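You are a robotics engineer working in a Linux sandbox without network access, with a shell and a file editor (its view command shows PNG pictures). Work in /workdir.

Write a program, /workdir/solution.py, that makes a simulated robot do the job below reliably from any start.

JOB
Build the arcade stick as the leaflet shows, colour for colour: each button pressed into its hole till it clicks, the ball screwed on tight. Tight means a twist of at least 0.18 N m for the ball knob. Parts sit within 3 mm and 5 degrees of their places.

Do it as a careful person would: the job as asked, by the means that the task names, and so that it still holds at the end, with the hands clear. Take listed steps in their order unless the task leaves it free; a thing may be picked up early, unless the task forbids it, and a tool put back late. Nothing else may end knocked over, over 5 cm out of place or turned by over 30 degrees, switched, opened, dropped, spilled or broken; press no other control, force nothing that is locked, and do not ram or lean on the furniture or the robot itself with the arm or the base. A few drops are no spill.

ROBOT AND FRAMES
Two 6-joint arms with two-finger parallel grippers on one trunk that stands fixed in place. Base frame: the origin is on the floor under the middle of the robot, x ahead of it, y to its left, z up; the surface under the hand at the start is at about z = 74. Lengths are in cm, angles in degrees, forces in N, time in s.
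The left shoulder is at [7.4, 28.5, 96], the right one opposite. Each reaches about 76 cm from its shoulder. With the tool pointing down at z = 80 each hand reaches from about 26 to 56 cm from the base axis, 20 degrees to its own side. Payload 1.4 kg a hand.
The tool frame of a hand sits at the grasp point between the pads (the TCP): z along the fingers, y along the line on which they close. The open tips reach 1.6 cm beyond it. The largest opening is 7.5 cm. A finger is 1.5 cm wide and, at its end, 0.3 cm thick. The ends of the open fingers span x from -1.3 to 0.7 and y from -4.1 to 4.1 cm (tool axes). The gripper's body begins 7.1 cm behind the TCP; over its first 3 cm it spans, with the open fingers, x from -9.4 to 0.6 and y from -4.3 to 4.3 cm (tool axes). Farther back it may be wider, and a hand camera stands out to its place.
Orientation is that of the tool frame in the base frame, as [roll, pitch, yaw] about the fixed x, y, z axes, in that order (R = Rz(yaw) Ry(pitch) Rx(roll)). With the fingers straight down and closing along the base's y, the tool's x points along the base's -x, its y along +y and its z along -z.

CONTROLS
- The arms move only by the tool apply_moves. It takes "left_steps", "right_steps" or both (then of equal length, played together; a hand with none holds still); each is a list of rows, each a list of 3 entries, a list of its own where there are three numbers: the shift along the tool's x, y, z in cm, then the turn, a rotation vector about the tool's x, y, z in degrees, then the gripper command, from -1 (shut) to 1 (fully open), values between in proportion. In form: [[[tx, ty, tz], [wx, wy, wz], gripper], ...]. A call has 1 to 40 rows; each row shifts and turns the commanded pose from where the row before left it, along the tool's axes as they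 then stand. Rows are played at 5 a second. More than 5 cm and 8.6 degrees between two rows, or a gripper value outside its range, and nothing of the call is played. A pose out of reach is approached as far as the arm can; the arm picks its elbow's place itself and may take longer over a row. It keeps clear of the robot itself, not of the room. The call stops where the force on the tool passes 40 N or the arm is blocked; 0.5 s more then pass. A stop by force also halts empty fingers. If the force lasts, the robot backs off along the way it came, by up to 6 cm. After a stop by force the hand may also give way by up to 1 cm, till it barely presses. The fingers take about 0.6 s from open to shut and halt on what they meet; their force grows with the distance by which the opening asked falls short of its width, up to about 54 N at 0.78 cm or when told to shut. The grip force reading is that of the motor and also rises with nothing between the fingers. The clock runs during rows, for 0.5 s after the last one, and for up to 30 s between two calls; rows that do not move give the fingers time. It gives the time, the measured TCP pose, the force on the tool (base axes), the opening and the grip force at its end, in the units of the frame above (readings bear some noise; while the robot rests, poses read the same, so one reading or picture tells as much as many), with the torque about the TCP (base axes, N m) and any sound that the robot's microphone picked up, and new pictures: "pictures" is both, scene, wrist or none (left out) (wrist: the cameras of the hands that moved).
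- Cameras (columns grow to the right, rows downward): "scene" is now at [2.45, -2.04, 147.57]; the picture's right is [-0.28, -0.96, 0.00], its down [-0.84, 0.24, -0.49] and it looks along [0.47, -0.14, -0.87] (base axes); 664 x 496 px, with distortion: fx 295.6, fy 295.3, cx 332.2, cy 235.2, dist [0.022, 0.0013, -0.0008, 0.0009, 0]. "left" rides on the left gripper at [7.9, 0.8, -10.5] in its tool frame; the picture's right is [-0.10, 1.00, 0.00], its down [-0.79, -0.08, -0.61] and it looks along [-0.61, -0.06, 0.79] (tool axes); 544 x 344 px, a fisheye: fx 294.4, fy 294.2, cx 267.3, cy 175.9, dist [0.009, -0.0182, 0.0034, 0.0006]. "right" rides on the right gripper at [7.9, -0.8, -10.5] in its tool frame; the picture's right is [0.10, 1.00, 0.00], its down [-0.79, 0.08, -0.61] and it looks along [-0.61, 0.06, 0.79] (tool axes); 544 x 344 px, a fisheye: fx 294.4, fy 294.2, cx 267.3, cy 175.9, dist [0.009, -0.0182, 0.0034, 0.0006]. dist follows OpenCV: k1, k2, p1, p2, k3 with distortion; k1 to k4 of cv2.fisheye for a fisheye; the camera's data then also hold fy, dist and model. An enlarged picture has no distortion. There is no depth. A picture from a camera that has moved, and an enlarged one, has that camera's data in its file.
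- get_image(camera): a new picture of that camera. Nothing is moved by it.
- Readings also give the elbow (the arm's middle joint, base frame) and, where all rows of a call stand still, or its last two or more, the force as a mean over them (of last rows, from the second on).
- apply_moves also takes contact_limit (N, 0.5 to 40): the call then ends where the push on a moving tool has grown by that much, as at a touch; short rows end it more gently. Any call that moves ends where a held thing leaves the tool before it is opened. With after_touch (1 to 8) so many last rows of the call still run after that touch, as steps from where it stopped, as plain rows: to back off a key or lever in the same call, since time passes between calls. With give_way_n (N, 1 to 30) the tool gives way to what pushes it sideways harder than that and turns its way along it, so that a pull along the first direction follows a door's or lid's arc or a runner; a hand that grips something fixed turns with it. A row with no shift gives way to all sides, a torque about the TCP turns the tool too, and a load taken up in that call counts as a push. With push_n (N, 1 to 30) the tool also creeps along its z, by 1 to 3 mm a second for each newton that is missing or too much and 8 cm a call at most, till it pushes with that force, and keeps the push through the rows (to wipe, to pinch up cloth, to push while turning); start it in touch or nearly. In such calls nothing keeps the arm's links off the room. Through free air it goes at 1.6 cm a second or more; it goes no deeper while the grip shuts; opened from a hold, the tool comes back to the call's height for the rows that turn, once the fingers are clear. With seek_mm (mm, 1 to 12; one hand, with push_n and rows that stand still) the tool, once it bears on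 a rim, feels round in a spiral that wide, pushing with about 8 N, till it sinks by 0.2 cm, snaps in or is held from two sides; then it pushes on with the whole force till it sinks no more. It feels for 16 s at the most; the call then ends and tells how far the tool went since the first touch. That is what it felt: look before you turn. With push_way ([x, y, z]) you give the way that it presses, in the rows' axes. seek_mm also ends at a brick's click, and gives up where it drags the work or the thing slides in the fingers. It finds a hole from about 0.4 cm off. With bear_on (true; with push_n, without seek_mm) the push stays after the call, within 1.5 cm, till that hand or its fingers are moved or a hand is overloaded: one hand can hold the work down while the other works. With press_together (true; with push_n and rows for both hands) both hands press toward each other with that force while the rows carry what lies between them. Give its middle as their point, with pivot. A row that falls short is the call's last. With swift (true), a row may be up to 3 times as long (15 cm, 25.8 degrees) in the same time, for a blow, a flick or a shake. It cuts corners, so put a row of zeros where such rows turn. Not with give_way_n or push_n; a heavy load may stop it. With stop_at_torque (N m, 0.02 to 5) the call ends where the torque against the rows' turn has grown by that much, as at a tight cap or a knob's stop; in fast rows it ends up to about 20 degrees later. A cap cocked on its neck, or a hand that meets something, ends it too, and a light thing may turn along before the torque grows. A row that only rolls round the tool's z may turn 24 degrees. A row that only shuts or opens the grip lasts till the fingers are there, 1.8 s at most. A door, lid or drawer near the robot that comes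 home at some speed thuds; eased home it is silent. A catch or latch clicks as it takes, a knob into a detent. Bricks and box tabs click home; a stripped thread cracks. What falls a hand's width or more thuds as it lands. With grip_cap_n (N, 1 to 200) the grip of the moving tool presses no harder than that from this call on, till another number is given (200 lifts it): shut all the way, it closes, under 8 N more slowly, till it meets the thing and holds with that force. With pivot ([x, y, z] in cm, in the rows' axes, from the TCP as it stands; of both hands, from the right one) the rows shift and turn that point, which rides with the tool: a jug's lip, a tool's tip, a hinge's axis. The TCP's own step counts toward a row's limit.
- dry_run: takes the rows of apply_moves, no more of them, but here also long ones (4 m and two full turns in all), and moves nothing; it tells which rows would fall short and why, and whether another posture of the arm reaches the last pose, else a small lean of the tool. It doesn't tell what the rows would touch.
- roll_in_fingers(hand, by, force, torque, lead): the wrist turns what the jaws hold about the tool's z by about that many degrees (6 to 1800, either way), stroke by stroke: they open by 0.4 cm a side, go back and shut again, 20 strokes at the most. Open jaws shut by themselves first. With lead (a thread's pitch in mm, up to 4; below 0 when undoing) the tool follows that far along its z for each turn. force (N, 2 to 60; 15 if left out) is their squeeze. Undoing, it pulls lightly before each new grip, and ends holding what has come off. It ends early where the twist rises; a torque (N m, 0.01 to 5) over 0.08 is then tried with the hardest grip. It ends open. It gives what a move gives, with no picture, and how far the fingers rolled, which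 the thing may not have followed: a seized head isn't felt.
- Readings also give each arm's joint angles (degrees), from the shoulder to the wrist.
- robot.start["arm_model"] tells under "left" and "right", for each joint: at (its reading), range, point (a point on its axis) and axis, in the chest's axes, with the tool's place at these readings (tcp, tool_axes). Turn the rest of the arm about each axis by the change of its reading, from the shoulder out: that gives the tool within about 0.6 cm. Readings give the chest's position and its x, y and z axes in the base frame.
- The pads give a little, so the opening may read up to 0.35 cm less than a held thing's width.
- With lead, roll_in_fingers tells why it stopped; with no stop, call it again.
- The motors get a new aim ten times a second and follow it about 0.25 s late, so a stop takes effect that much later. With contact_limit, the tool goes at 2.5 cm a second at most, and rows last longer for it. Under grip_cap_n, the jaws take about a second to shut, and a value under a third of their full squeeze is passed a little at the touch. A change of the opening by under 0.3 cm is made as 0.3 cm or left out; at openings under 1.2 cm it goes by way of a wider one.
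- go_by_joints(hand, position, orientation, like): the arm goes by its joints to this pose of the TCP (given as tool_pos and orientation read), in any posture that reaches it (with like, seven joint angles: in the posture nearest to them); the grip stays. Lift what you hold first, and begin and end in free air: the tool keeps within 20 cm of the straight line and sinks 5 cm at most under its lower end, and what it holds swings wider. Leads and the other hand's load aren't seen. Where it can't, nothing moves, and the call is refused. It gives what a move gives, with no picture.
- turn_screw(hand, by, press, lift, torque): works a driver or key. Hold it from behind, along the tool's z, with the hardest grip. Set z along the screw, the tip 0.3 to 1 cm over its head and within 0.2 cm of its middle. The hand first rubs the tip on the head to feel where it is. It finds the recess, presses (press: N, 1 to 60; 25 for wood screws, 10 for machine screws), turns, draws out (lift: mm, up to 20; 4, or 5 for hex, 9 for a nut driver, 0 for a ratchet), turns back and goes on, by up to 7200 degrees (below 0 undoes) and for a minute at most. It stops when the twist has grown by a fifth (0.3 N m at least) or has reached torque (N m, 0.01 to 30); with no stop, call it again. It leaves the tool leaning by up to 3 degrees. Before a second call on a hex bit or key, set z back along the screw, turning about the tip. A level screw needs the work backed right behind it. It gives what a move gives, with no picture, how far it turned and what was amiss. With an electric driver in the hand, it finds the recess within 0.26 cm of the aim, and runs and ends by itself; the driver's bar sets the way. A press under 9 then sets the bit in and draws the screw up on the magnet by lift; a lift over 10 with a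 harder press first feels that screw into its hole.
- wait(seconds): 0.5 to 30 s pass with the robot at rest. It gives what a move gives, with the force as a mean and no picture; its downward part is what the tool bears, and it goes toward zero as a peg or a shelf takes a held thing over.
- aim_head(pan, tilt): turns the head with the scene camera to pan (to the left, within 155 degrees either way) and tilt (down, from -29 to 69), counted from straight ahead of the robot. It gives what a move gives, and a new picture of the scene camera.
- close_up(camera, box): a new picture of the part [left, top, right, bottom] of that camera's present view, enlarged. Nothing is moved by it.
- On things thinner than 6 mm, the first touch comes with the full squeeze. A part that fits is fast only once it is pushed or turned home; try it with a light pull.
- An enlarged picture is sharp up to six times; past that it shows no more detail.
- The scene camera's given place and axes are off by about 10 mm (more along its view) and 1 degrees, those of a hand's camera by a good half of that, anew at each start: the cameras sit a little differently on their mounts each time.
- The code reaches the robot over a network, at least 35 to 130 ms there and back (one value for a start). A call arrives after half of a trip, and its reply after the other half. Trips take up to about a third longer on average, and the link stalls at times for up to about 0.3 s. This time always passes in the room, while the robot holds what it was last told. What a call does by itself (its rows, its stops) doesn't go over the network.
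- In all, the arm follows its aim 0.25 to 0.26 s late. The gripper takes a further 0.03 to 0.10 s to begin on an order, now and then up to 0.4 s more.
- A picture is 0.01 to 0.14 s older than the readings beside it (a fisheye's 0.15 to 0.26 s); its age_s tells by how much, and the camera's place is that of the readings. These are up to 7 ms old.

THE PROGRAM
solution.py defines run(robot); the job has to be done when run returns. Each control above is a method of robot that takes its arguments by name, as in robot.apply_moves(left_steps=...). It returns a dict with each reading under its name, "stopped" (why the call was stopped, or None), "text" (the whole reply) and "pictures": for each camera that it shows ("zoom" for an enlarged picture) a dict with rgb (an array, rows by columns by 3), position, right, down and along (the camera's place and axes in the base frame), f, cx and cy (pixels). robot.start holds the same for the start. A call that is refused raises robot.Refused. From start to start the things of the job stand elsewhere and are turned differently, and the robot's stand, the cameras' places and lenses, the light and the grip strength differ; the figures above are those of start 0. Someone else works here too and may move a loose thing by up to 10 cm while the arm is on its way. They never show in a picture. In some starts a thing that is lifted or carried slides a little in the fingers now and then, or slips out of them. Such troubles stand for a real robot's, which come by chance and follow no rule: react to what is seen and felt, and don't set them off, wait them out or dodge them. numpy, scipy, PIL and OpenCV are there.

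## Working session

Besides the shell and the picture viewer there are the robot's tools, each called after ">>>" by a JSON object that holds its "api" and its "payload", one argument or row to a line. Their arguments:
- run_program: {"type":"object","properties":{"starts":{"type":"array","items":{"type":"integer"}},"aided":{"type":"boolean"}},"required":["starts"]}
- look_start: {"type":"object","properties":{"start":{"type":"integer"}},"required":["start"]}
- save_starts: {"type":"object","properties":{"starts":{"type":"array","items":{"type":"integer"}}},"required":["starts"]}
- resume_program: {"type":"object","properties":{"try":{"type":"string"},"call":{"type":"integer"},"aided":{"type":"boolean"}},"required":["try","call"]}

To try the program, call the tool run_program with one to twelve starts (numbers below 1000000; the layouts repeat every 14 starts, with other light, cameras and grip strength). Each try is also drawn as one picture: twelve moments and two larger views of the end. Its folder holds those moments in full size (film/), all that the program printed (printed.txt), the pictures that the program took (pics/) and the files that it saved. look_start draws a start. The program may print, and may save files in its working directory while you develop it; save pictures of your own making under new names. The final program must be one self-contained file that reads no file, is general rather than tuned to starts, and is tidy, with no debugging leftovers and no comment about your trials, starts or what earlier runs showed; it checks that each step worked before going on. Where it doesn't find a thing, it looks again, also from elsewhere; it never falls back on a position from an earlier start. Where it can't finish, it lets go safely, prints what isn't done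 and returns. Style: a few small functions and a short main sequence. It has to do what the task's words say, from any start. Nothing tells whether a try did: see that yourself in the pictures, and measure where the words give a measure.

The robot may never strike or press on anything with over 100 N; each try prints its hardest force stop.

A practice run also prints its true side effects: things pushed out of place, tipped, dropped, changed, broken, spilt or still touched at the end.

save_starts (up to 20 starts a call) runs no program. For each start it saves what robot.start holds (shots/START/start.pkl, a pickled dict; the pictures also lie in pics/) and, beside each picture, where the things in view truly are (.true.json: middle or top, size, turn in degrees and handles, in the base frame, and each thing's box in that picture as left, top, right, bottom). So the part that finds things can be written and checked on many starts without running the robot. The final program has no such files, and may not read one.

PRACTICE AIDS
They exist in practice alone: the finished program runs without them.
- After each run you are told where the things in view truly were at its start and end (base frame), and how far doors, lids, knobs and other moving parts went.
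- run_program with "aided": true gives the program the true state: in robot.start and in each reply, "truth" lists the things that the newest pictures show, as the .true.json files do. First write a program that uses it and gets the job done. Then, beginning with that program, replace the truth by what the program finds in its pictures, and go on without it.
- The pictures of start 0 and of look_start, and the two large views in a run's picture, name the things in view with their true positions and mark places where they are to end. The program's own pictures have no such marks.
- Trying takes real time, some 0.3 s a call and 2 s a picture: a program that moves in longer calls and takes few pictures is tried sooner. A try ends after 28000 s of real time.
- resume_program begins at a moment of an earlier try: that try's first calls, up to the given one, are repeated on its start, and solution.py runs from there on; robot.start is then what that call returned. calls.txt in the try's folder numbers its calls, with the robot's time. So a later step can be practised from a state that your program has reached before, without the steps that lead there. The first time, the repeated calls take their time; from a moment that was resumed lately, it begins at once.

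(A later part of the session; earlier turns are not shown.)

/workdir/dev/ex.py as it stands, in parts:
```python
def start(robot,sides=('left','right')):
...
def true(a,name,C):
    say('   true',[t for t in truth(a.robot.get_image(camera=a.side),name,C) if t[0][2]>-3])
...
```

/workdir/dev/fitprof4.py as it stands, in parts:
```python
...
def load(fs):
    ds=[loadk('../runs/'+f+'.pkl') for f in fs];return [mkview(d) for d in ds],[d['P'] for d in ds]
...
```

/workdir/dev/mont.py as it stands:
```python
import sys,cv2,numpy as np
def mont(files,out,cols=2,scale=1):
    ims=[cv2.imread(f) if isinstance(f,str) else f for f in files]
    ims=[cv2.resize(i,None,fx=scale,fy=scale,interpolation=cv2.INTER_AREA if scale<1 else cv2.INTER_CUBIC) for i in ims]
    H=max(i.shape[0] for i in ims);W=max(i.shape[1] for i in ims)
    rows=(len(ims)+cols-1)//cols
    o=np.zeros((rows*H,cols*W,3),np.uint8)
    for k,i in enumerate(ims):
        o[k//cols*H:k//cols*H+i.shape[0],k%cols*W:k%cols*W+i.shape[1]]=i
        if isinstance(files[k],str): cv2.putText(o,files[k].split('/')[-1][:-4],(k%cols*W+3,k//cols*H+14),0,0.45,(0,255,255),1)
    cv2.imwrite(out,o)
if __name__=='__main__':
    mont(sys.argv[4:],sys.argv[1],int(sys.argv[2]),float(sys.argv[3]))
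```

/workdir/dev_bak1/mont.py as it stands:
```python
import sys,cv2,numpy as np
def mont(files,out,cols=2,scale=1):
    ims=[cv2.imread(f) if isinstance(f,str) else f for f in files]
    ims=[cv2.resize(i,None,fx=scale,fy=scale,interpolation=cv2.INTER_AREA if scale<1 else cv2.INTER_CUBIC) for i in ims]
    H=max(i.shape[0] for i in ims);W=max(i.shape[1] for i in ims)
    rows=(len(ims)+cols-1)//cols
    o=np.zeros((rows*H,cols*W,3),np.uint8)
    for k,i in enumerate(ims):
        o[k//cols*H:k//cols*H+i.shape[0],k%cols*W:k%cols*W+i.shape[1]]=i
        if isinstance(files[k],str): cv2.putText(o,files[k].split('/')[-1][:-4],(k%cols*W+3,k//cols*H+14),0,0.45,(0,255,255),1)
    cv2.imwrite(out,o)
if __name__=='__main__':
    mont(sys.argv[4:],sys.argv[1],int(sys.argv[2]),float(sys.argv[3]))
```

```bash
cd /workdir/dev; cat dbg.py ex.py e12.py e13.py e14.py
```

```text
import pickle
np.set_printoptions(precision=2,suppress=True,linewidth=200)
LOG=[]
_f=None
def say(*a):
    global _f
    if _f is None: _f=open('dbg.txt','w')
    print(*a,file=_f,flush=True)
def keep(tag,view=None,**kw):
    if view is not None:
        kw.update(rgb=view.rgb.astype(np.uint8),f=view.f,centre=view.centre,T=view.T.copy())
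    LOG.append(tag)
    pickle.dump(dict(tag=tag,**kw),open(f'k{len(LOG):03d}_{tag}.pkl','wb'))
def notes(r): return [l for l in r['text'].split('\n') if not l.startswith(('left_','right_','left joints','right joints','chest','head','t:'))]
def truth(r,name,C): return [(np.array(t['centre'])-C,t.get('tilt'),t.get('yaw')) for t in r.get('truth',[]) if name in t['name']]
class Spy:
    def __init__(s,r): s.r=r;s.start=r.start;s.Refused=r.Refused;s.n=0;s.keys=set()
    def __getattr__(s,name):
        def f(**kw):
            r=getattr(s.r,name)(**kw);s.n+=1
            if name!='close_up':
                n=[l for l in notes(r) if not l.startswith('stops so far')]
                if n and name not in('get_image','aim_head'): say('   !!',s.n,name,n)
            k={x for x in set(r)-s.keys if 'times' not in x}
            if k and s.n>3: say('   keys',k)
            s.keys|=k
            return r
        return f
def start(robot,sides=('left','right')):
    arms={s:Arm(robot,s) for s in ('left','right')}
    for a in arms.values(): a.park()
    head=Head(robot)
    case=inv(head.to_case);case=pose(case[:3,3],turn(UP*heading_of(case[:3,0])))
    for a in arms.values(): a.base=inv(case)@a.shoulder
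    for s in sides:
        calibrate(arms[s]);find_fingers(arms[s]);arms[s].park()
    return arms,head
def state(a,tag=''):
    say('   ',tag,'tool',a.tool[:3,3],'dq',a.sent-a.q,'F',a.reply[a.side+'_force'],'w',a.width,a.reply[a.side+"_grasp_force"])

DATA=[]
def log(a): DATA.append((a.side,a.q,a.sent,a.reply[a.side+'_force'],a.reply[a.side+'_wrist_torque']))
def plan(a,part,seat,blobs):
    others=[q for _,q in blobs if np.linalg.norm(q-part.middle)>1.5]
    t1,c1=grasp_costs(a,part.shape,part.T,HOLDS[part.shape][2],others);t2,c2=grasp_costs(a,part.shape,pose(seat),2*part.shape.radius+.8,[])
    i=np.argmin(c1.min(1)+c2.min(1)+(LEANS/60)**2)
    say('lean',LEANS[i],SPINS[c1[i].argmin()],SPINS[c2[i].argmin()],c1[i].min(),c2[i].min())
    return t1[i,c1[i].argmin()],t2[i,c2[i].argmin()]
def pick(a,part,G):
    a.set_grip(HOLDS[part.shape][2]);a.play([a.joints(shifted(G,UP*12))])
    for h,span in ((4,2),(0,.4)):
        a.settle(shifted(G,UP*h),(.4,.4,.8) if h else (.2,.2,.2))
        v=a.look(part.middle,17);T=see(v,part,span)
        if T is None: a.move(shifted(G,UP*12));a.park();return None
        a.offset=pose(part.middle-apply(T,UP*part.shape.height/2))@a.offset
    a.settle(G,(.2,.2,.15));a.set_grip(0,grip_cap_n=25);state(a,'grip')
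    hold=inv(G)@part.T
    a.move(shifted(G,UP*12));a.offset=np.eye(4)
    return hold
def align(a,part,hold,H,spot):
    def tool_for(z):
        now=H@hold;R=Rotation.align_vectors([UP],[now[:3,2]])[0].as_matrix()
        return pose(spot+UP*z,R@now[:3,:3])@inv(hold)
    a.play([a.joints(tool_for(6))])
    a.settle(tool_for(1.5),(.3,.3,.6));v=find_panel(a,spot)
    part.T=a.tool@hold;v=a.look(part.middle,12);T=see(v,part,.6,doubt=5 if part.shape is not BALL else .1);hold=inv(a.tool)@T
    a.settle(tool_for(.6),(.15,.15,.3));v=find_panel(a,spot)
    return hold,tool_for
def true(a,name,C):
    say('   true',[t for t in truth(a.robot.get_image(camera=a.side),name,C) if t[0][2]>-3])
def fetch(a,head,shape,colours,seat,ok=lambda p:True):
    for i in range(3):
        blobs=head.survey()
        for c,p in sorted(blobs,key=lambda b:np.linalg.norm(b[1]-a.base[:3,3])):
            if c in colours and ok(p) and p[2]<0:
                part=head.inspect(shape,c,p)
                if part and part.upright: break
        part.T=pose(part.T[:3,3]);G,H=plan(a,part,seat,blobs);hold=pick(a,part,G)
        if hold is not None: return part,hold,H
def restore(robot,f):
    d=pickle.load(open('/workdir/runs/'+f,'rb'));arms={}
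    for s,v in d['arms'].items():
        a=Arm.__new__(Arm);a.__dict__.update(v);a.robot=robot;a.lens=robot.get_image(camera=s)['pictures'][s];a.read(robot.wait(seconds=.5));arms[s]=a
    return arms,d
import traceback
def feel_down(a,hold,goal):
    radius=0;last=np.inf
    for n in range(40):
        err=goal-(a.tool@hold)[:3,3]
        say('     n',n,'r',round(radius,2),'foot',-err,'lead',a.lead,'Fz',a.reply[a.side+'_force'][2],a.reply[a.side+'_grasp_force'])
        if err[2]>-.1: return True
        pushing=a.lead[2]<-2.0
        radius=radius+.1 if pushing and -err[2]>last-.1 else max(radius-.1,0)
        if radius>1.05: return False
        last=-err[2]
        step=np.r_[np.clip(.7*err[:2],-.2,.2),0 if pushing else -.25]
        a.nudge(*[step+radius*level(h) for h in range(0,361,90) if radius],step)
import traceback
def feel_down(a,hold,goal):
    radius=0;last=np.inf
    for n in range(40):
        err=goal-(a.tool@hold)[:3,3]
        say('     n',n,'r',round(radius,2),'foot',-err,'lead',a.lead,'Fz',a.reply[a.side+'_force'][2],a.reply[a.side+'_grasp_force'])
        if err[2]>-.1: return True
        pushing=a.lead[2]<-2.0
        radius=radius+.1 if pushing and -err[2]>last-.1 else max(radius-.1,0)
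        if radius>1.05: return False
        last=-err[2]
        step=np.r_[np.clip(.7*err[:2],-.2,.2),0 if pushing else -.25]
        a.nudge(*[step+radius*level(h) for h in range(0,361,90) if radius],step)
def run(robot):
    C=np.array([t for t in robot.start['truth'] if 'case' in t['name']][0]['centre'],float);C[2]=80
    robot=Spy(robot)
    arms,head=start(robot)
    a=arms['right']
    for hole,col in ((2,'green'),(3,'white')):
      try:
        spot=HOLES[hole];part,hold,H=fetch(a,head,BUTTON,(col,),spot-UP*.9,lambda p:p[0]<-12);c=part.colour;hold,tool_for=align(a,part,hold,H,spot)
        feel_down(a,hold,spot-UP*.8);state(a,'in');a.set_grip(4.0);state(a,'open');a.move(shifted(a.tool,UP*3));a.set_grip(0,grip_cap_n=200)
        v=find_panel(a,spot);T=see(v,Part(BUTTON,c,pose(spot-UP*2)),.3);true(a,'button',C)
        P=pose(spot+UP*1.0,H[:3,:3])@pose([-.45,0,-1.6])
        a.settle(shifted(P,UP*.2),(.2,.2,.3));q=a.joints(P)
        for f in (5,8,10,12,14,16,18,20,22,24):
            ok=a.play([q+wind_up(q,-f*UP)]*3)
            if 'heard' in a.reply or not ok: break
        state(a,f'f{f}')
        a.play([q],pace=2)
        a.move(shifted(P,UP*6));a.park()
      except Exception: say(traceback.format_exc());a.park()
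    a=arms['left']
    for shape,colour,top,low in ((SLEEVE,'blue',3.5,1.2),(WASHER,'orange',3.5,1.2)):
      try:
        spot=STICK+UP*top;part,hold,H=fetch(a,head,shape,(colour,),STICK+UP*low,lambda p:p[1]>-10);hold,tool_for=align(a,part,hold,H,spot)
        keep('over',a.look(STICK+UP*3.5,16))
        feel_down(a,hold,STICK+UP*low)
        keep('in',a.look(STICK+UP*2,16));true(a,shape.name,C)
        a.set_grip(2*shape.radius+1);state(a,'open');a.move(shifted(a.tool,UP*3));keep('released',a.look(STICK+UP*2,16));true(a,shape.name,C)
        a.move(shifted(a.tool,UP*5));a.park()
      except Exception: say(traceback.format_exc());a.park()
    a=arms['right']
    spot=STICK+UP*3.5;part,hold,H=fetch(a,head,BALL,('blue',),STICK+UP*2.6,lambda p:p[1]<-10);hold,tool_for=align(a,part,hold,H,spot)
    keep('over',a.look(STICK+UP*3.5,16))
    for i in range(10):
        err=spot-(a.tool@hold)[:3,3];say('   ball',-err,a.lead);a.nudge(np.r_[.7*err[:2],-.25])
    keep('on',a.look(STICK+UP*3.5,16));true(a,'ball',C)
    keep('arm',arms={s:{k:v for k,v in vars(b).items() if k not in('robot','reply','lens')} for s,b in arms.items()},hold=hold,H=H,n=robot.n)
def run(robot):
    C=np.array([58,-12,80.]);robot=Spy(robot)
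    arms,d=restore(robot,'017_start0/k017_arm.pkl');a=arms['right'];hold=d['hold']
    def tq(): return (a.reply['right_wrist_torque'][2],a.reply['right_force'])
    centre=apply(a.tool@hold,UP*1.58);say(centre);true(a,'ball',C)
    h=heading_of(a.tool[:3,2]);lean=angle(a.tool[:3,2],-UP);T0=a.tool
    a.play([a.joints(pose(STICK+UP*(centre[2]-1))@pose(R=turn(UP*k))@shifted(T0,-centre)) for k in np.arange(-5,-41,-5)])
    say('first',apply(a.tool@hold,UP*1.58),tq());true(a,'ball',C)
    a.set_grip(4.6);true(a,'ball',C)
    z=centre[2];lean=48
    H=np.arange(100,-60,-5.);ok=leeway(a.joints(np.array([tool_pose(STICK+UP*z,h,lean,.6) for h in H])))>3;H=H[ok];H=H[abs(H-H.mean())<=45];say(H)
    for n in range(45):
        a.move(*[tool_pose(STICK+UP*z,h,lean,.6) for h in H[::-1]]);a.settle(tool_pose(STICK+UP*z,H[0],lean,.6),(.25,.25,.3))
        a.set_grip(0,grip_cap_n=25);p0=apply(a.tool,UP*.6);t0=tq()
        half=len(H)//2;out=[]
        for hs in (H[1:half],H[half:]):
            a.play([a.joints(tool_pose(STICK+UP*(p0[2]-.6),h,lean,.6)) for h in hs],pace=4);out.append((round(heading_of(a.tool[:3,1])-90-hs[-1],1),tq()[0]))
        say(n,p0,apply(a.tool,UP*.6),t0[0],out,a.width,tq()[1])
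        a.set_grip(4.6)
        if n%3==0 or abs(out[-1][1])>.25: true(a,'ball',C)
        if abs(out[-1][1])>.45: break
    keep('end',a.look(STICK+UP*3.5,16));a.move(shifted(a.tool,UP*5))
def run(robot):
    C=np.array([t for t in robot.start['truth'] if 'case' in t['name']][0]['centre'],float);C[2]=80
    robot=Spy(robot)
    arms,head=start(robot)
    a=arms['left']
    for shape,colour,top,low in ((SLEEVE,'blue',3.5,1.2),(WASHER,'orange',3.5,1.2)):
      try:
        spot=STICK+UP*top;part,hold,H=fetch(a,head,shape,(colour,),STICK+UP*low,lambda p:p[1]>-10);hold,tool_for=align(a,part,hold,H,spot)
        keep('over',a.look(STICK+UP*3.5,16))
        feel_down(a,hold,STICK+UP*low)
        keep('in',a.look(STICK+UP*2,16));true(a,shape.name,C)
        a.set_grip(2*shape.radius+1);state(a,'open');a.move(shifted(a.tool,UP*3));keep('released',a.look(STICK+UP*2,16));true(a,shape.name,C)
        a.move(shifted(a.tool,UP*5));a.park()
      except Exception: say(traceback.format_exc());a.park()
    a=arms['right'];a.set_grip(4)
    P=np.array([26,14,74])-C
    for lean,roll in ((58,0),(70,0),(85,0),(70,30),(70,-30),(80,55),(80,-55)):
        f=lambda z:tool_pose(P+UP*z,65,lean)@pose(R=turn(UP*roll))
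        say(lean,roll,a.joints(f(12)),a.joints(f(4)))
        if leeway(a.joints(f(4)))<0: continue
        a.play([a.joints(f(14))]);a.move(f(10))
        for z in np.arange(9,-3,-.7):
            a.move(f(z))
            if a.lead[2]<-1.8: break
        say('  touch',a.tool[2,3]-TABLE_Z,'n',-a.tool[2,:3],a.reply['right_force'])
        if roll in(0,55): keep('head',head.look(apply(a.tool,[5,0,-8]),12))
        a.move(f(14))
    a.park()
```

```bash
cd /workdir; ls runs; cat shots/0/pics/*scene.true.json | python3 -c "
import json,sys
d=json.load(sys.stdin)
for t in d if isinstance(d,list) else d['things']: print(t)
"; ls shots/0 shots/0/pics
```

```text
002_start4
003_start4
004_start4
005_start11
005_start4
005_start5
006_start4
007_start4
008_start0
008_start11
008_start12
008_start13
008_start2
008_start3
008_start4
008_start6
008_start8
008_start9
009_start4
010_start11
011_start11
012_start11
013_start0
014_start0
015_start0
015_start5
016_start5
017_start0
018_start0
019_start0
{'name': 'arcade stick case', 'centre': [58.0, -12.0, 79.2], 'size': [27.0, 18.2, 8.6], 'yaw': -90.0, 'tilt': 0, 'foot_top_z': [74.9, 83.5], 'box': [268, 151, 373, 226]}
{'name': 'shaft sleeve', 'centre': [39.8, 0.3, 75.3], 'size': [1.4, 1.3, 2.6], 'yaw': -46.0, 'tilt': 0, 'foot_top_z': [74.0, 76.6], 'box': [289, 252, 295, 261]}
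{'name': 'dust washer', 'centre': [51.2, 12.0, 75.8], 'size': [3.8, 3.6, 0.2], 'yaw': -90.0, 'tilt': 0, 'foot_top_z': [75.7, 75.9]}
{'name': 'arcade button', 'centre': [52.1, -38.9, 76.3], 'size': [3.3, 3.3, 2.8], 'yaw': -165.0, 'tilt': 0, 'foot_top_z': [74.9, 77.7]}
{'name': 'arcade button', 'centre': [32.5, -2.1, 75.4], 'size': [3.3, 3.3, 2.8], 'yaw': -154.0, 'tilt': 0, 'foot_top_z': [74.0, 76.8], 'box': [300, 272, 313, 287]}
{'name': 'arcade button', 'centre': [35.3, -16.0, 75.4], 'size': [3.3, 3.3, 2.8], 'yaw': 177.0, 'tilt': 0, 'foot_top_z': [74.0, 76.8], 'box': [350, 248, 362, 262]}
{'name': 'arcade button', 'centre': [32.7, -8.4, 75.4], 'size': [3.3, 3.3, 2.8], 'yaw': -164.0, 'tilt': 0, 'foot_top_z': [74.0, 76.8], 'box': [325, 264, 337, 278]}
{'name': 'arcade button', 'centre': [43.4, -42.2, 75.4], 'size': [3.3, 3.3, 2.8], 'yaw': -12.0, 'tilt': 0, 'foot_top_z': [74.0, 76.8], 'box': [432, 205, 440, 214]}
{'name': 'arcade button', 'centre': [32.9, 16.4, 75.4], 'size': [3.3, 3.3, 2.8], 'yaw': -71.0, 'tilt': 0, 'foot_top_z': [74.0, 76.8], 'box': [225, 290, 241, 305]}
{'name': 'arcade button', 'centre': [31.0, 6.2, 75.4], 'size': [3.3, 3.3, 2.8], 'yaw': 93.0, 'tilt': 0, 'foot_top_z': [74.0, 76.8], 'box': [270, 288, 282, 301]}
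{'name': 'arcade button', 'centre': [34.7, -37.7, 75.4], 'size': [3.3, 3.3, 2.8], 'yaw': 161.0, 'tilt': 0, 'foot_top_z': [74.0, 76.8], 'box': [426, 230, 440, 244]}
{'name': 'ball knob', 'centre': [35.6, -27.7, 75.7], 'size': [3.5, 3.5, 3.3], 'yaw': -142.0, 'tilt': 0, 'foot_top_z': [74.0, 77.3], 'box': [391, 237, 404, 249]}
{'name': 'arcade stick work board', 'centre': [57.2, -12.0, 74.8], 'size': [55.0, 32.0, 1.7], 'yaw': -90.0, 'tilt': 0, 'foot_top_z': [74.0, 75.7], 'box': [224, 141, 428, 269]}
shots/0:
pics
start.pkl

shots/0/pics:
000_left.json
000_left.png
000_left.true.json
000_right.json
000_right.png
000_right.true.json
000_scene.json
000_scene.png
000_scene.true.json
```

View /workdir/start0/pics/000_scene.png

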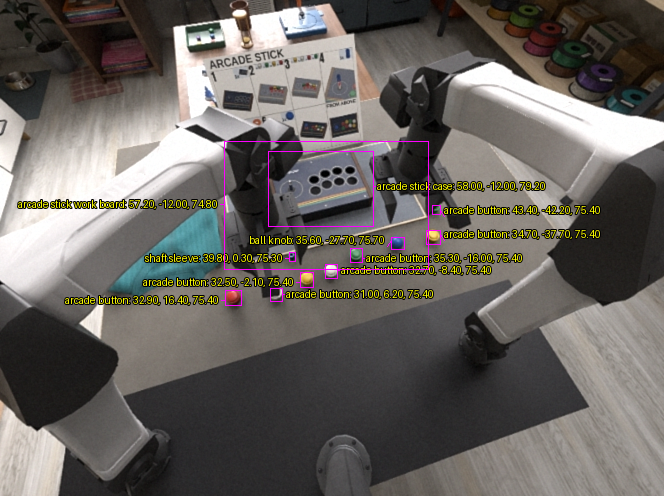

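```bash
cd /workdir; cat > dev/lay.py <<'E'
import json,glob,numpy as np
def layout(s):
    things={}
    for f in glob.glob(f'/workdir/shots/{s}/pics/*.true.json'):
        d=json.load(open(f))
        for t in d if isinstance(d,list) else d['things']: things[(t['name'],tuple(t['centre']))]=t
    return list(things.values())
if __name__=='__main__':
  for s in range(14):
    L=layout(s);c=[t for t in L if 'case' in t['name']][0]
    print(s,'case',c['centre'][:2],c['yaw'],len(L))
    print('   ',' '.join(f"{t['name'].split()[-1][:3]}({t['centre'][0]:.0f},{t['centre'][1]:.0f}{',z%.1f'%t['foot_top_z'][0] if t['foot_top_z'][0]>74.1 else ''}{',LY%d'%t['yaw'] if t['tilt']>10 else ''})" for t in sorted(L,key=lambda t:-t['centre'][1]) if t['name'].split()[-1] in('button','sleeve','washer','knob')))
E
python3 dev/lay.py; cat dev/sc2.py; ls runs/008_start0 | head -20
```

```text
0 case [58.0, -12.0] -90.0 13
    but(33,16) was(51,12,z75.7) but(31,6) sle(40,0) but(32,-2) but(33,-8) but(35,-16) kno(36,-28) but(35,-38) but(52,-39,z74.9) but(43,-42)
1 case [58.0, -7.0] -90.0 13
    was(51,17,z75.7) but(29,15) but(44,15,z74.9) but(35,4) sle(27,2) but(35,-4) but(34,-12) but(36,-22) but(42,-27,z74.9) but(36,-29) kno(41,-40)
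2 case [63.6, -0.6] -89.0 13
    was(57,23,z75.7) but(43,23) but(37,15) but(36,6) sle(43,4) but(50,2,z74.9) but(39,-4) kno(36,-18) but(56,-22,z74.9) but(50,-23,z74.9) but(64,-25,z74.9)
3 case [63.0, -7.0] -90.0 13
    but(50,20,z74.9) sle(45,19) was(56,17,z75.7) but(41,13) but(42,1) but(36,0) but(40,-12) kno(50,-27,z74.9) but(40,-34) but(49,-34,z74.9) but(56,-37,LY-11)
4 case [58.0, -7.0] -90.0 14
    sle(40,19,LY90) but(45,18,z74.9) was(51,17,z75.7) but(36,16) but(36,4) but(32,-5) but(35,-12) but(32,-19) but(38,-28) but(45,-30,z74.9) kno(56,-31,z74.9)
5 case [58.0, -2.0] -90.0 13
    sle(32,23) was(51,22,z75.7) but(45,20,z74.9) but(29,13) but(31,3) but(44,1,z74.9) but(35,-3) but(31,-9) but(38,-14) but(34,-23) kno(51,-27,z74.9)
6 case [63.0, -2.0] -90.0 13
    was(56,22,z75.7) but(48,20,z74.9) but(30,8) but(36,5) but(42,1) sle(51,-1,z74.9) but(49,-5,z74.9) but(38,-15) but(40,-20) but(49,-27,z74.9) kno(56,-27,z74.9)
7 case [58.0, -7.0] -90.0 13
    was(51,17,z75.7) but(44,16,z74.9) sle(35,6) but(23,5) but(31,0) but(37,-4) but(32,-10) but(32,-25) but(43,-30,z74.9) kno(50,-32,z74.9) but(52,-39)
8 case [68.0, 8.0] -90.0 13
    but(55,34,z74.9) was(61,32,z75.7) but(56,27,z74.9) but(47,21) sle(38,19) but(42,12) but(46,5) but(46,-2) but(47,-10) kno(56,-18,z74.9) but(47,-20)
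9 case [68.2, 9.6] -90.0 13
    was(61,34,z75.7) but(38,26) but(44,14) but(54,13,z74.9) but(38,11) sle(46,9) but(46,4) but(47,-7) kno(66,-10,z74.9) but(42,-10) but(63,-17,z74.9)
10 case [58.0, -7.0] -90.0 13
    but(44,19,z74.9) was(51,17,z75.7) sle(37,11) but(28,1) but(37,-0) but(31,-5) but(44,-10,z74.9) but(44,-26,z74.9) but(34,-27) but(56,-32,z74.9) kno(42,-36)
11 case [58.0, -2.0] -90.0 13
    but(42,23,z74.9) was(51,22,z75.7) but(34,16) but(44,8,z74.9) but(34,6) sle(40,3) but(33,-4) but(37,-15) kno(56,-29,z74.9) but(39,-30,LY20) but(35,-32)
12 case [58.0, -2.0] -90.0 13
    was(51,22,z75.7) but(44,20,z74.9) but(37,10) but(31,9) sle(37,5) but(44,1,z74.9) but(36,-4) but(50,-22,z74.9) but(42,-25,z74.9) kno(40,-31) but(52,-32,LY-175)
13 case [63.0, -7.0] -90.0 13
    but(34,19) was(56,17,z75.7) but(47,12,z74.9) but(35,10) but(37,3) sle(36,-2) but(37,-13) but(40,-27) kno(58,-28,z74.9) but(51,-32,z74.9) but(58,-38,LY9)
from core import *
from prof import mkview,loadk,mont
from fitprof import draw
import glob,time,pickle
np.set_printoptions(precision=1,suppress=True,linewidth=200)
W=pickle.load(open('W.pkl','rb'));ims=[];S={}
for r in W:
    d=loadk(r+'/k001_truth.pkl');h=Head.__new__(Head)
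    def get(n):
        v=mkview(loadk(r+n));v.T=W[r]@v.T;return v
    h.look=lambda p,a:get('/k002_wide.pkl')
    tr=[(t['name'].split()[-1].replace('knob','ball'),np.array(t['centre'])-d['C'],t.get('tilt')) for t in d['truth'] if t['name'].split()[-1] in('button','sleeve','washer','knob')]
    B=h.survey();out=[]
    for c,p in B:
        n,P,tilt=min(tr,key=lambda t:np.linalg.norm(t[1]-p))
        if np.linalg.norm((P-p)[:2])>1.2: out.append(('false',c,p,round(np.linalg.norm(P-p),1)));continue
        h.look=lambda p,a:get('/k005_L.pkl' if p[1]>0 else '/k006_R.pkl')
        for sh in SHAPES[c]:
            q=h.inspect(sh,c,p);v,f=h.last;T,share=max(f,key=lambda f:f[1])
            S.setdefault((sh.name,c,sh.name==n),[]).append((share,colour_share(v,sh,T,c)))
            if sh.name==n and (not q or abs(angle(q.T[:3,2],UP)-tilt)>20):
                out.append(('bad',c,n,[(int(angle(T[:3,2],UP)),round(s,2)) for T,s in f]))
                u=v.pixel(P)*2;ims.append(cv2.resize(cv2.getRectSubPix(draw(v,sh,T),(130,130),tuple(u)),None,fx=1.5,fy=1.5))
    print(r[-7:],len(B),*out)
np.set_printoptions(precision=2)
for k,v in S.items():print(k,np.min(v,0),np.max(v,0))
if ims:mont(ims[:24],'/tmp/a.png',8,1)
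calls.txt
film
film.png
k001_truth.pkl
k002_wide.pkl
k003_case.pkl
k004_leaf.pkl
k005_L.pkl
k006_R.pkl
k007_tips.pkl
k008_tips.pkl
k009_tips.pkl
k010_tips.pkl
pics
printed.txt
solution.py
```

```bash
cd /workdir; ls runs/019_start0 runs/019_start0/film; cat dev/kv.py; cat runs/019_start0/dbg.txt | tail -30; python3 dev/kv.py /tmp/a.png 2 1 runs/019_start0/k*head.pkl
```

```text
runs/019_start0:
calls.txt
dbg.txt
film
film.png
k001_see.pkl
k002_see.pkl
k003_see.pkl
k004_over.pkl
k005_in.pkl
k006_released.pkl
k007_see.pkl
k008_see.pkl
k009_see.pkl
k010_over.pkl
k011_in.pkl
k012_released.pkl
k013_head.pkl
k014_head.pkl
pics
printed.txt
solution.py

runs/019_start0/film:
00_0s.png
01_13s.png
02_35s.png
03_53s.png
04_72s.png
05_89s.png
06_112s.png
07_136s.png
08_161s.png
09_189s.png
10_234s.png
11_264s.png
import sys,pickle,glob,cv2,numpy as np
from mont import mont
def loadk(f): return pickle.load(open(f,'rb'))
if __name__=='__main__':
    ims=[]
    for f in sys.argv[4:]:
        d=loadk(f)
        if 'rgb' not in d: continue
        im=np.ascontiguousarray(d['rgb'][::-1,::-1,::-1] if d['rgb'].shape[0]==544 else d['rgb'][:,:,::-1])
        cv2.putText(im,f.split('/')[-1][:-4],(3,20),0,0.7,(0,255,255),2);ims.append(im)
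    mont(ims,sys.argv[1],int(sys.argv[2]),float(sys.argv[3]))
70 30 [ 59.99  28.77 133.41 -49.05   5.16  25.91] [ 60.03  47.06 131.47 -65.4    5.12  25.92]
   !! 216 apply_moves ["right hand out of reach, approached as far as the arm can: row 1 (row 1: the arm would meet the robot's body; short by 0.7 cm and 0.0 degrees)"]
   !! 217 apply_moves ["right hand out of reach, approached as far as the arm can: row 1 (row 1: the arm would meet the robot's body; short by 1.5 cm and 3.0 degrees)"]
   !! 218 apply_moves ["right hand out of reach, approached as far as the arm can: row 1 (row 1: the arm would meet the robot's body; short by 2.1 cm and 3.0 degrees)"]
   !! 219 apply_moves ["right hand out of reach, approached as far as the arm can: row 1 (row 1: the arm would meet the robot's body; short by 1.4 cm and 2.0 degrees)"]
   !! 220 apply_moves ["right hand out of reach, approached as far as the arm can: row 1 (row 1: the arm would meet the robot's body; short by 1.8 cm and 2.0 degrees)"]
   !! 221 apply_moves ["right hand out of reach, approached as far as the arm can: row 1 (row 1: the arm would meet the robot's body; short by 2.1 cm and 2.0 degrees)"]
   !! 222 apply_moves ["right hand out of reach, approached as far as the arm can: row 1 (row 1: the arm would meet the robot's body; short by 2.5 cm and 2.0 degrees)"]
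   !! 223 apply_moves ["right hand out of reach, approached as far as the arm can: row 1 (row 1: the arm would meet the robot's body; short by 1.9 cm and 1.0 degrees)"]
   !! 224 apply_moves ["right hand out of reach, approached as far as the arm can: row 1 (row 1: the arm would meet the robot's body; short by 2.1 cm and 1.0 degrees)"]
   !! 225 apply_moves ["right hand out of reach, approached as far as the arm can: row 1 (row 1: the arm would meet the robot's body; short by 2.3 cm and 1.0 degrees)"]
   !! 226 apply_moves ["right hand out of reach, approached as far as the arm can: row 1 (row 1: the arm would meet the robot's body; short by 1.9 cm and 1.0 degrees)"]
  touch 4.88581866030245 n [ 0.79 -0.51  0.33] [-2.0, -13.7, 24.2]
   !! 227 apply_moves ["stopped in row 4 (right hand): the force on the tool passed its limit at 40 N (the readings are from after the stop) (hand on the robot's body); the commanded pose is now the measured one"]
   keys {'stops so far', 'stopped in row 4 (right hand)'}
70 -30 [ 67.33  28.65 133.79 -49.43  -1.64 -31.62] [ 67.37  47.04 131.81 -65.85  -1.68 -31.61]
   !! 237 apply_moves ["right hand out of reach, approached as far as the arm can: row 1 (row 1: the arm would meet the robot's body; short by 0.7 cm and 0.0 degrees)"]
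   !! 238 apply_moves ["right hand out of reach, approached as far as the arm can: row 1 (row 1: the arm would meet the robot's body; short by 1.5 cm and 2.0 degrees)"]
   !! 239 apply_moves ["right hand out of reach, approached as far as the arm can: row 1 (row 1: the arm would meet the robot's body; short by 2.1 cm and 2.0 degrees)"]
   !! 240 apply_moves ["right hand out of reach, approached as far as the arm can: row 1 (row 1: the arm would meet the robot's body; short by 1.4 cm and 1.0 degrees)"]
   !! 241 apply_moves ["right hand out of reach, approached as far as the arm can: row 1 (row 1: the arm would meet the robot's body; short by 1.8 cm and 1.0 degrees)"]
   !! 242 apply_moves ["right hand out of reach, approached as far as the arm can: row 1 (row 1: the arm would meet the robot's body; short by 2.1 cm and 1.0 degrees)"]
   !! 243 apply_moves ["right hand out of reach, approached as far as the arm can: row 1 (row 1: the arm would meet the robot's body; short by 2.5 cm and 1.0 degrees)"]
   !! 244 apply_moves ["right hand out of reach, approached as far as the arm can: row 1 (row 1: the arm would meet the robot's body; short by 1.9 cm and 1.0 degrees)"]
   !! 245 apply_moves ["right hand out of reach, approached as far as the arm can: row 1 (row 1: the arm would meet the robot's body; short by 2.0 cm and 1.0 degrees)"]
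   !! 246 apply_moves ["right hand out of reach, approached as far as the arm can: row 1 (row 1: the arm would meet the robot's body; short by 2.4 cm and 1.0 degrees)"]
   !! 247 apply_moves ["right hand out of reach, approached as far as the arm can: row 1 (row 1: the arm would meet the robot's body; short by 1.9 cm and 0.0 degrees)"]
  touch 4.706253579635227 n [0.82 0.45 0.36] [-0.2, -1.1, 3.0]
80 55 [ 57.31  38.86 137.38 -73.03   7.99  51.36] [ 57.36  58.81 131.29 -86.9    7.94  51.37]
80 -55 [ 69.89  38.8  137.94 -73.7   -4.22 -56.52] [ 69.93  58.89 131.77 -87.62  -4.26 -56.51]
```

View /tmp/a.png

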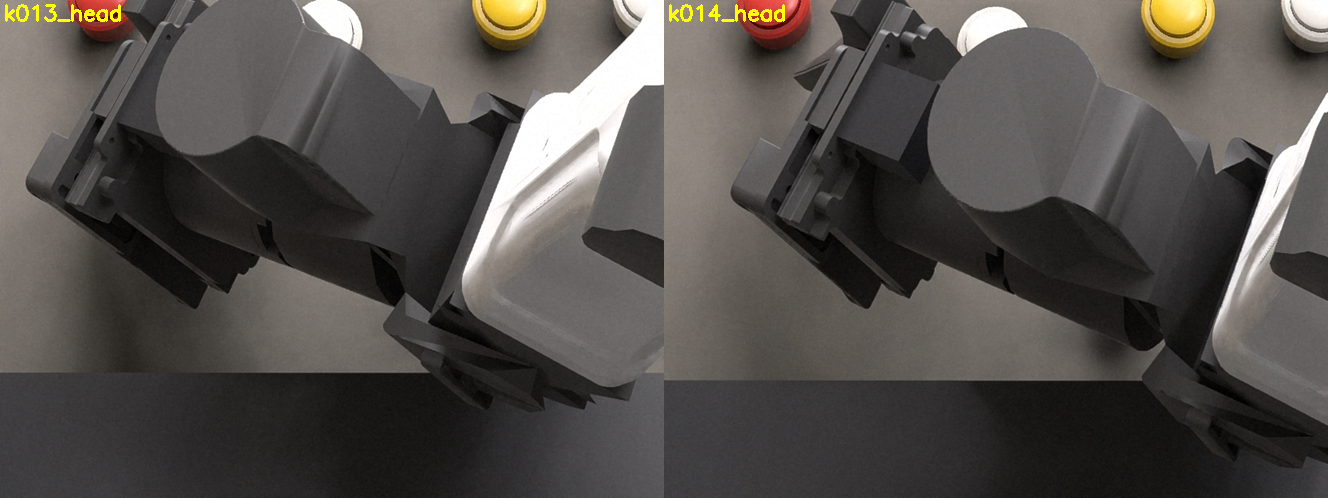

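```bash
cd /workdir; python3 dev/kv.py /tmp/a.png 3 0.9 runs/019_start0/k007_see.pkl runs/019_start0/k008_see.pkl runs/019_start0/k009_see.pkl runs/008_start0/k005_L.pkl runs/008_start4/k005_L.pkl runs/008_start4/k002_wide.pkl
```

```text
(no output)
```

View /tmp/a.png

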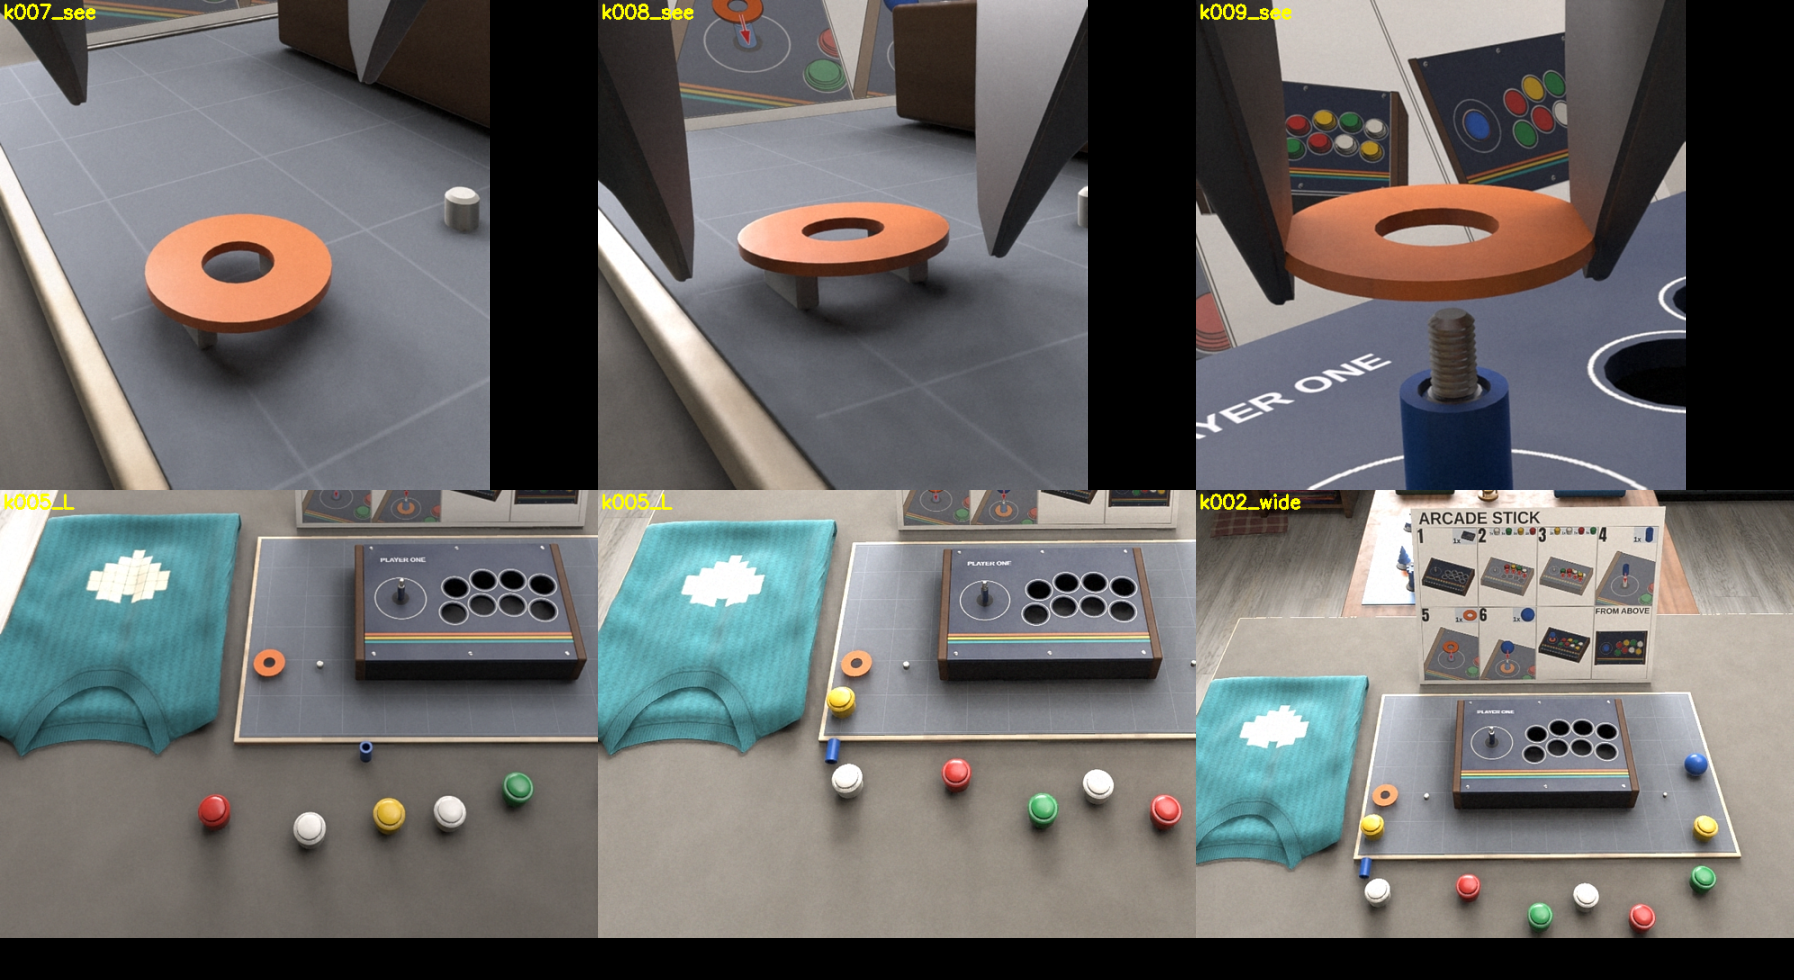

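```bash
cd /workdir; head -75 runs/017_start0/dbg.txt | tail -55 | cut -c1-170; echo; sed -n 20,62p runs/019_start0/dbg.txt | cut -c1-170
```

```text
    grip tool [-22.9   -4.07  -2.93] dq [ 0.04  0.2   0.13  0.08 -0.15  0.01] F [-2.1, -2.0, 2.0] w 3.18 21.2
    settle 2 [-0.11 -0.04 -0.32]
  panel 358 [-0.06 -0.   -0.07] [ 0.04  0.11 -0.08]
  see green button 0.71 0.73 [-0.24 -0.05 -0.18] [ 0.   -0.01  1.  ]
    settle 1 [-0.01  0.07 -0.21]
  panel 354 [-0.03  0.02  0.  ] [-0.    0.03  0.04]
     n 0 r 0 foot [-0.03 -0.02  1.6 ] lead [ 0.04  0.12 -0.5 ] Fz -0.2 21.8
     n 1 r 0 foot [0.13 0.01 1.65] lead [-0.08  0.11 -0.79] Fz 0.5 21.3
     n 2 r 0 foot [0.22 0.08 1.44] lead [-0.24  0.03 -0.82] Fz 2.3 21.7
     n 3 r 0 foot [-0.19  0.07  0.71] lead [-0.01 -0.02 -0.35] Fz 0.7 21.6
     n 4 r 0 foot [-0.14  0.08  0.66] lead [ 0.07 -0.08 -0.55] Fz 0.3 21.1
     n 5 r 0 foot [-0.02  0.05  0.55] lead [ 0.05 -0.11 -0.69] Fz 1.0 21.3
     n 6 r 0 foot [0.   0.04 0.55] lead [ 0.05 -0.14 -0.94] Fz 2.4 21.0
     n 7 r 0 foot [-0.    0.04  0.54] lead [ 0.05 -0.17 -1.18] Fz 4.1 21.4
     n 8 r 0 foot [-0.    0.04  0.51] lead [ 0.05 -0.2  -1.4 ] Fz 3.2 21.6
     n 9 r 0 foot [-0.    0.04  0.5 ] lead [ 0.05 -0.23 -1.64] Fz 5.6 21.2
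     n 10 r 0 foot [-0.01  0.04  0.49] lead [ 0.07 -0.25 -1.88] Fz 6.9 21.1
     n 11 r 0 foot [-0.03  0.03  0.47] lead [ 0.09 -0.27 -2.11] Fz 6.7 21.5
     n 12 r 0.1 foot [-0.02  0.03  0.48] lead [ 0.1  -0.3  -2.12] Fz 6.8 21.9
     n 13 r 0.2 foot [-0.02  0.03  0.5 ] lead [ 0.12 -0.32 -2.14] Fz 5.4 20.8
     n 14 r 0.3 foot [0.02 0.04 0.52] lead [ 0.09 -0.35 -2.16] Fz 6.7 21.0
     n 15 r 0.4 foot [0.01 0.03 0.5 ] lead [ 0.08 -0.37 -2.14] Fz 6.5 21.5
     n 16 r 0.5 foot [ 0.    0.02 -0.58] lead [ 0.06 -0.4  -1.07] Fz 4.7 21.0
    in tool [ 2.61 -6.47  1.69] dq [-0.42  0.32  1.9  -2.43  0.06 -0.08] F [5.3, 1.1, 4.7] w 3.18 21.0
    open tool [ 2.91 -6.44  1.77] dq [-0.36  0.4   1.68 -1.49 -0.06 -0.07] F [2.8, 0.9, 2.6] w 3.98 0.0
  panel 348 [-0.02  0.02 -0.07] [0.04 0.17 0.01]
  see green button 0.56 0.64 [-0.16  0.01  0.22] [ 0.01 -0.    1.  ]
   keys {'taken'}
   true [(array([ 2.8, -6.5, -0.6]), 0, 162.0)]
    settle 0 [-0.01 -0.06 -0.15]
   !! 105 apply_moves ['heard: snap']
   keys {'heard'}
    f12 tool [ 1.91 -6.6   2.22] dq [-0.07  4.28  2.84  2.88  0.26  0.14] F [-0.2, -0.3, 12.5] w 0.0 41.5
lean 24 37.5 7.5 0.37388130063274905 1.209002942752674
    settle 0 [-0.17 -0.36 -0.45]
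  see white button 0.87 0.98 [-0.22  0.06  0.07] [ 0. -0.  1.]
    settle 1 [ 0.   -0.03 -0.09]
  see white button 0.8 1.0 [-0.01 -0.02 -0.04] [ 0. -0.  1.]
    settle 0 [ 0.03 -0.02 -0.1 ]
    grip tool [-25.48   3.38  -2.87] dq [ 0.12  0.25  0.21 -0.25 -0.22  0.28] F [-1.3, -3.1, 1.9] w 3.2 21.3
    settle 1 [ 0.07 -0.22 -0.1 ]
  panel 305 [-0.13  0.02 -0.06] [ 0.    0.06 -0.14]
  see white button 0.63 0.98 [-0.07 -0.05 -0.2 ] [0.01 0.01 1.  ]
    settle 3 [0.03 0.08 0.27]
  panel 294 [0.04 0.05 0.01] [0.05 0.03 0.01]
     n 0 r 0 foot [ 0.02 -0.05  1.13] lead [-0.13 -0.26 -0.46] Fz 1.0 21.4
     n 1 r 0 foot [-0.06 -0.06  0.84] lead [-0.07 -0.21 -0.42] Fz 0.8 21.3
     n 2 r 0 foot [ 0.04 -0.04  0.87] lead [-0.12 -0.18 -0.69] Fz 0.9 21.2
     n 3 r 0 foot [ 0.12 -0.03  0.72] lead [-0.22 -0.16 -0.79] Fz 0.9 21.5
     n 4 r 0 foot [-0.02 -0.06  0.37] lead [-0.17 -0.12 -0.69] Fz 1.9 21.8
     n 5 r 0 foot [-0.07 -0.04  0.12] lead [-0.11 -0.1  -0.69] Fz 1.3 21.7
     n 6 r 0 foot [-0.03 -0.03 -0.04] lead [-0.1  -0.08 -0.78] Fz 1.0 21.0
    in tool [  1.62 -10.2    2.27] dq [-0.14  0.86  0.05 -0.31  0.22  0.04] F [-5.6, -0.6, 1.0] w 3.2 21.0
    open tool [  1.62 -10.2    2.24] dq [-0.14  0.74  0.22 -0.47  0.22  0.04] F [-2.1, -0.1, 1.3] w 4.0 0.1
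  panel 319 [-0.06 -0.02 -0.04] [-0.03  0.08  0.05]

    settle 2 [-0.06 -0.   -0.07]
    grip tool [-18.95  12.5   -3.52] dq [-0.21  0.17  0.    0.19  0.2  -0.42] F [-0.7, 2.2, 2.4] w 1.29 24.7
    settle 1 [ 0.02  0.11 -0.44]
  panel 391 [ 0.06 -0.02  0.01] [-0.09  0.12 -0.05]
  see blue sleeve 0.75 0.76 [-0.01  0.02  0.11] [-0. -0.  1.]
    settle 2 [0.09 0.01 0.08]
  panel 410 [-0.03  0.   -0.02] [-0.  0.  0.]
     n 0 r 0 foot [-0.1  -0.01  2.81] lead [ 0.01  0.18 -0.53] Fz 1.0 24.6
     n 1 r 0 foot [-0.11  0.01  2.64] lead [ 0.1   0.17 -0.61] Fz 1.6 24.2
     n 2 r 0 foot [-0.08 -0.02  2.54] lead [ 0.14  0.19 -0.76] Fz 1.4 24.6
     n 3 r 0 foot [-0.01  0.02  2.2 ] lead [ 0.13  0.18 -0.67] Fz 0.6 25.1
     n 4 r 0 foot [ 0.05 -0.02  2.04] lead [ 0.08  0.2  -0.76] Fz 0.9 25.1
     n 5 r 0 foot [ 0.15 -0.09  1.93] lead [-0.04  0.28 -0.9 ] Fz 1.1 25.2
     n 6 r 0 foot [ 0.08 -0.03  1.63] lead [-0.07  0.29 -0.85] Fz 1.5 24.3
     n 7 r 0 foot [-0.01  0.03  1.35] lead [-0.05  0.26 -0.82] Fz 0.7 24.8
     n 8 r 0 foot [ 0.04 -0.    1.21] lead [-0.09  0.27 -0.93] Fz 2.0 24.8
     n 9 r 0 foot [ 0.04 -0.01  1.12] lead [-0.11  0.28 -1.09] Fz 2.5 24.1
     n 10 r 0 foot [ 0.06 -0.02  1.11] lead [-0.15  0.29 -1.33] Fz 4.4 24.5
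     n 11 r 0 foot [ 0.06 -0.02  1.07] lead [-0.19  0.31 -1.54] Fz 4.3 24.7
     n 12 r 0 foot [ 0.06 -0.03  1.11] lead [-0.22  0.32 -1.83] Fz 5.5 24.8
     n 13 r 0 foot [ 0.07 -0.03  1.06] lead [-0.27  0.34 -2.03] Fz 6.1 24.2
     n 14 r 0.1 foot [ 0.06 -0.02  1.03] lead [-0.3   0.35 -2.  ] Fz 7.7 24.8
     n 15 r 0.0 foot [ 0.06 -0.02  1.03] lead [-0.35  0.36 -2.25] Fz 7.3 24.9
     n 16 r 0.1 foot [-0.01  0.04  0.7 ] lead [-0.31  0.31 -1.92] Fz 3.3 24.6
     n 17 r 0.0 foot [ 0.01  0.03 -0.31] lead [-0.34  0.32 -1.16] Fz 2.1 24.5
   keys {'taken'}
   true [(array([0. , 7.8, 2.2]), 1, -54.0)]
    open tool [-0.77  8.18  3.17] dq [ 0.1   0.59  0.5  -0.   -0.12 -0.2 ] F [0.1, 0.1, 2.7] w 2.39 0.2
   true [(array([0. , 7.8, 1.2]), 0, -54.0)]
lean 40 -22.5 -37.5 1.8583365361353852 0.8519220821427594
    settle 0 [-0.1  -0.03 -0.37]
  see orange washer 0.93 0.93 [-0.18  0.12  0.04] [ 0. -0.  1.]
    settle 2 [-0.01  0.01 -0.06]
  see orange washer 0.76 0.88 [-0.   -0.05 -0.01] [-0.   -0.01  1.  ]
    settle 3 [-0.2   0.03 -0.09]
    grip tool [-7.2  24.26 -3.27] dq [-0.2   0.35  0.56 -0.25  0.09 -0.06] F [1.4, 0.2, 1.9] w 3.59 20.8
    settle 1 [ 0.17 -0.26  0.34]
  panel 494 [ 0.05 -0.01 -0.01] [-0.05  0.12 -0.01]
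  see orange washer 0.51 0.89 [-0.95  0.82  0.39] [-0.03 -0.02  1.  ]
    settle 1 [ 0.04  0.04 -0.05]
  panel 470 [ 0.04  0.   -0.01] [ 0.01 -0.02  0.05]
     n 0 r 0 foot [-0.01 -0.03  2.9 ] lead [-0.09  0.19 -0.32] Fz 0.5 27.1
     n 1 r 0 foot [ 0.07 -0.08  2.76] lead [-0.16  0.26 -0.43] Fz 1.0 27.8
```

```bash
cd /workdir; cat runs/018_start0/dbg.txt | cut -c1-190 | (head -14; echo ...; tail -14); python3 -c "
import pickle
d=pickle.load(open('shots/0/start.pkl','rb'))
print([ (j['range']) for j in d['arm_model']['right']['joints']] if 'joints' in d['arm_model']['right'] else d['arm_model']['right'])"
```

```text
[-0.    7.82  4.72]
   true [(array([0. , 7.8, 4.7]), 0, -118.0)]
   keys {"right joints allow a turn about the tool's z of"}
first [-0.61  7.2   3.29] (0.05, [7.8, 5.0, 1.8])
   true [(array([0. , 7.8, 4.7]), 0, -157.0)]
   true [(array([0. , 7.8, 4.7]), 0, -157.0)]
[ 70.  65.  60.  55.  50.  45.  40.  35.  30.  25.  20.  15.  10.   5.   0.  -5. -10. -15.]
    settle 1 [-0.16 -0.08  0.29]
0 [0.01 7.86 4.21] [0.12 7.64 4.14] -0.11 [(np.float64(0.9), 0.17), (np.float64(-0.0), 0.03)] 3.35 [-9.9, -7.4, 2.0]
   true [(array([0. , 7.8, 4.7]), 0, 132.0)]
    settle 4 [-0.1   0.03  0.29]
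1 [-0.02  7.78  4.41] [0.02 7.74 4.31] 0.01 [(np.float64(0.7), 0.11), (np.float64(0.4), 0.14)] 3.35 [-12.9, -10.2, 1.7]
    settle 1 [-0.2   0.12  0.28]
2 [-0.07  7.68  4.34] [0.06 7.55 4.25] -0.05 [(np.float64(0.6), 0.14), (np.float64(-0.0), 0.06)] 3.32 [-9.7, -5.8, 0.1]
...
{'at': [10.84, 5.96, 0.0, 96.88, 77.76, 89.55, 10.73], 'range': [[-148.0, 173.0], [-88.0, 118.0], [0.0, 0.0], [2.0, 175.0], [-88.0, 88.0], [2.0, 178.0], [-118.0, 118.0]], 'point': [[6.0, -30.0, -4.09], [7.96, -29.62, 0.0], [7.96, -29.62, 0.0], [10.65, -29.11, 26.26], [35.43, -24.37, 26.66], [39.23, -23.64, 19.22], [35.31, -24.36, 15.73]], 'axis': [[0.0, 0.0, 1.0], [-0.188, 0.9822, 0.0], [0.0, 0.0, 0.0], [-0.188, 0.9822, 0.0], [-0.188, 0.9822, 0.0], [-0.9821, -0.188, 0.0104], [-0.0117, 0.0057, -0.9999]], 'slides': [False, False, False, False, False, False, False], 'tcp': [30.76, -24.3, 2.69], 'tool_axes': [[-0.9999, -0.0019, 0.0117], [-0.0018, 1.0, 0.0057], [-0.0117, 0.0057, -0.9999]]}
```

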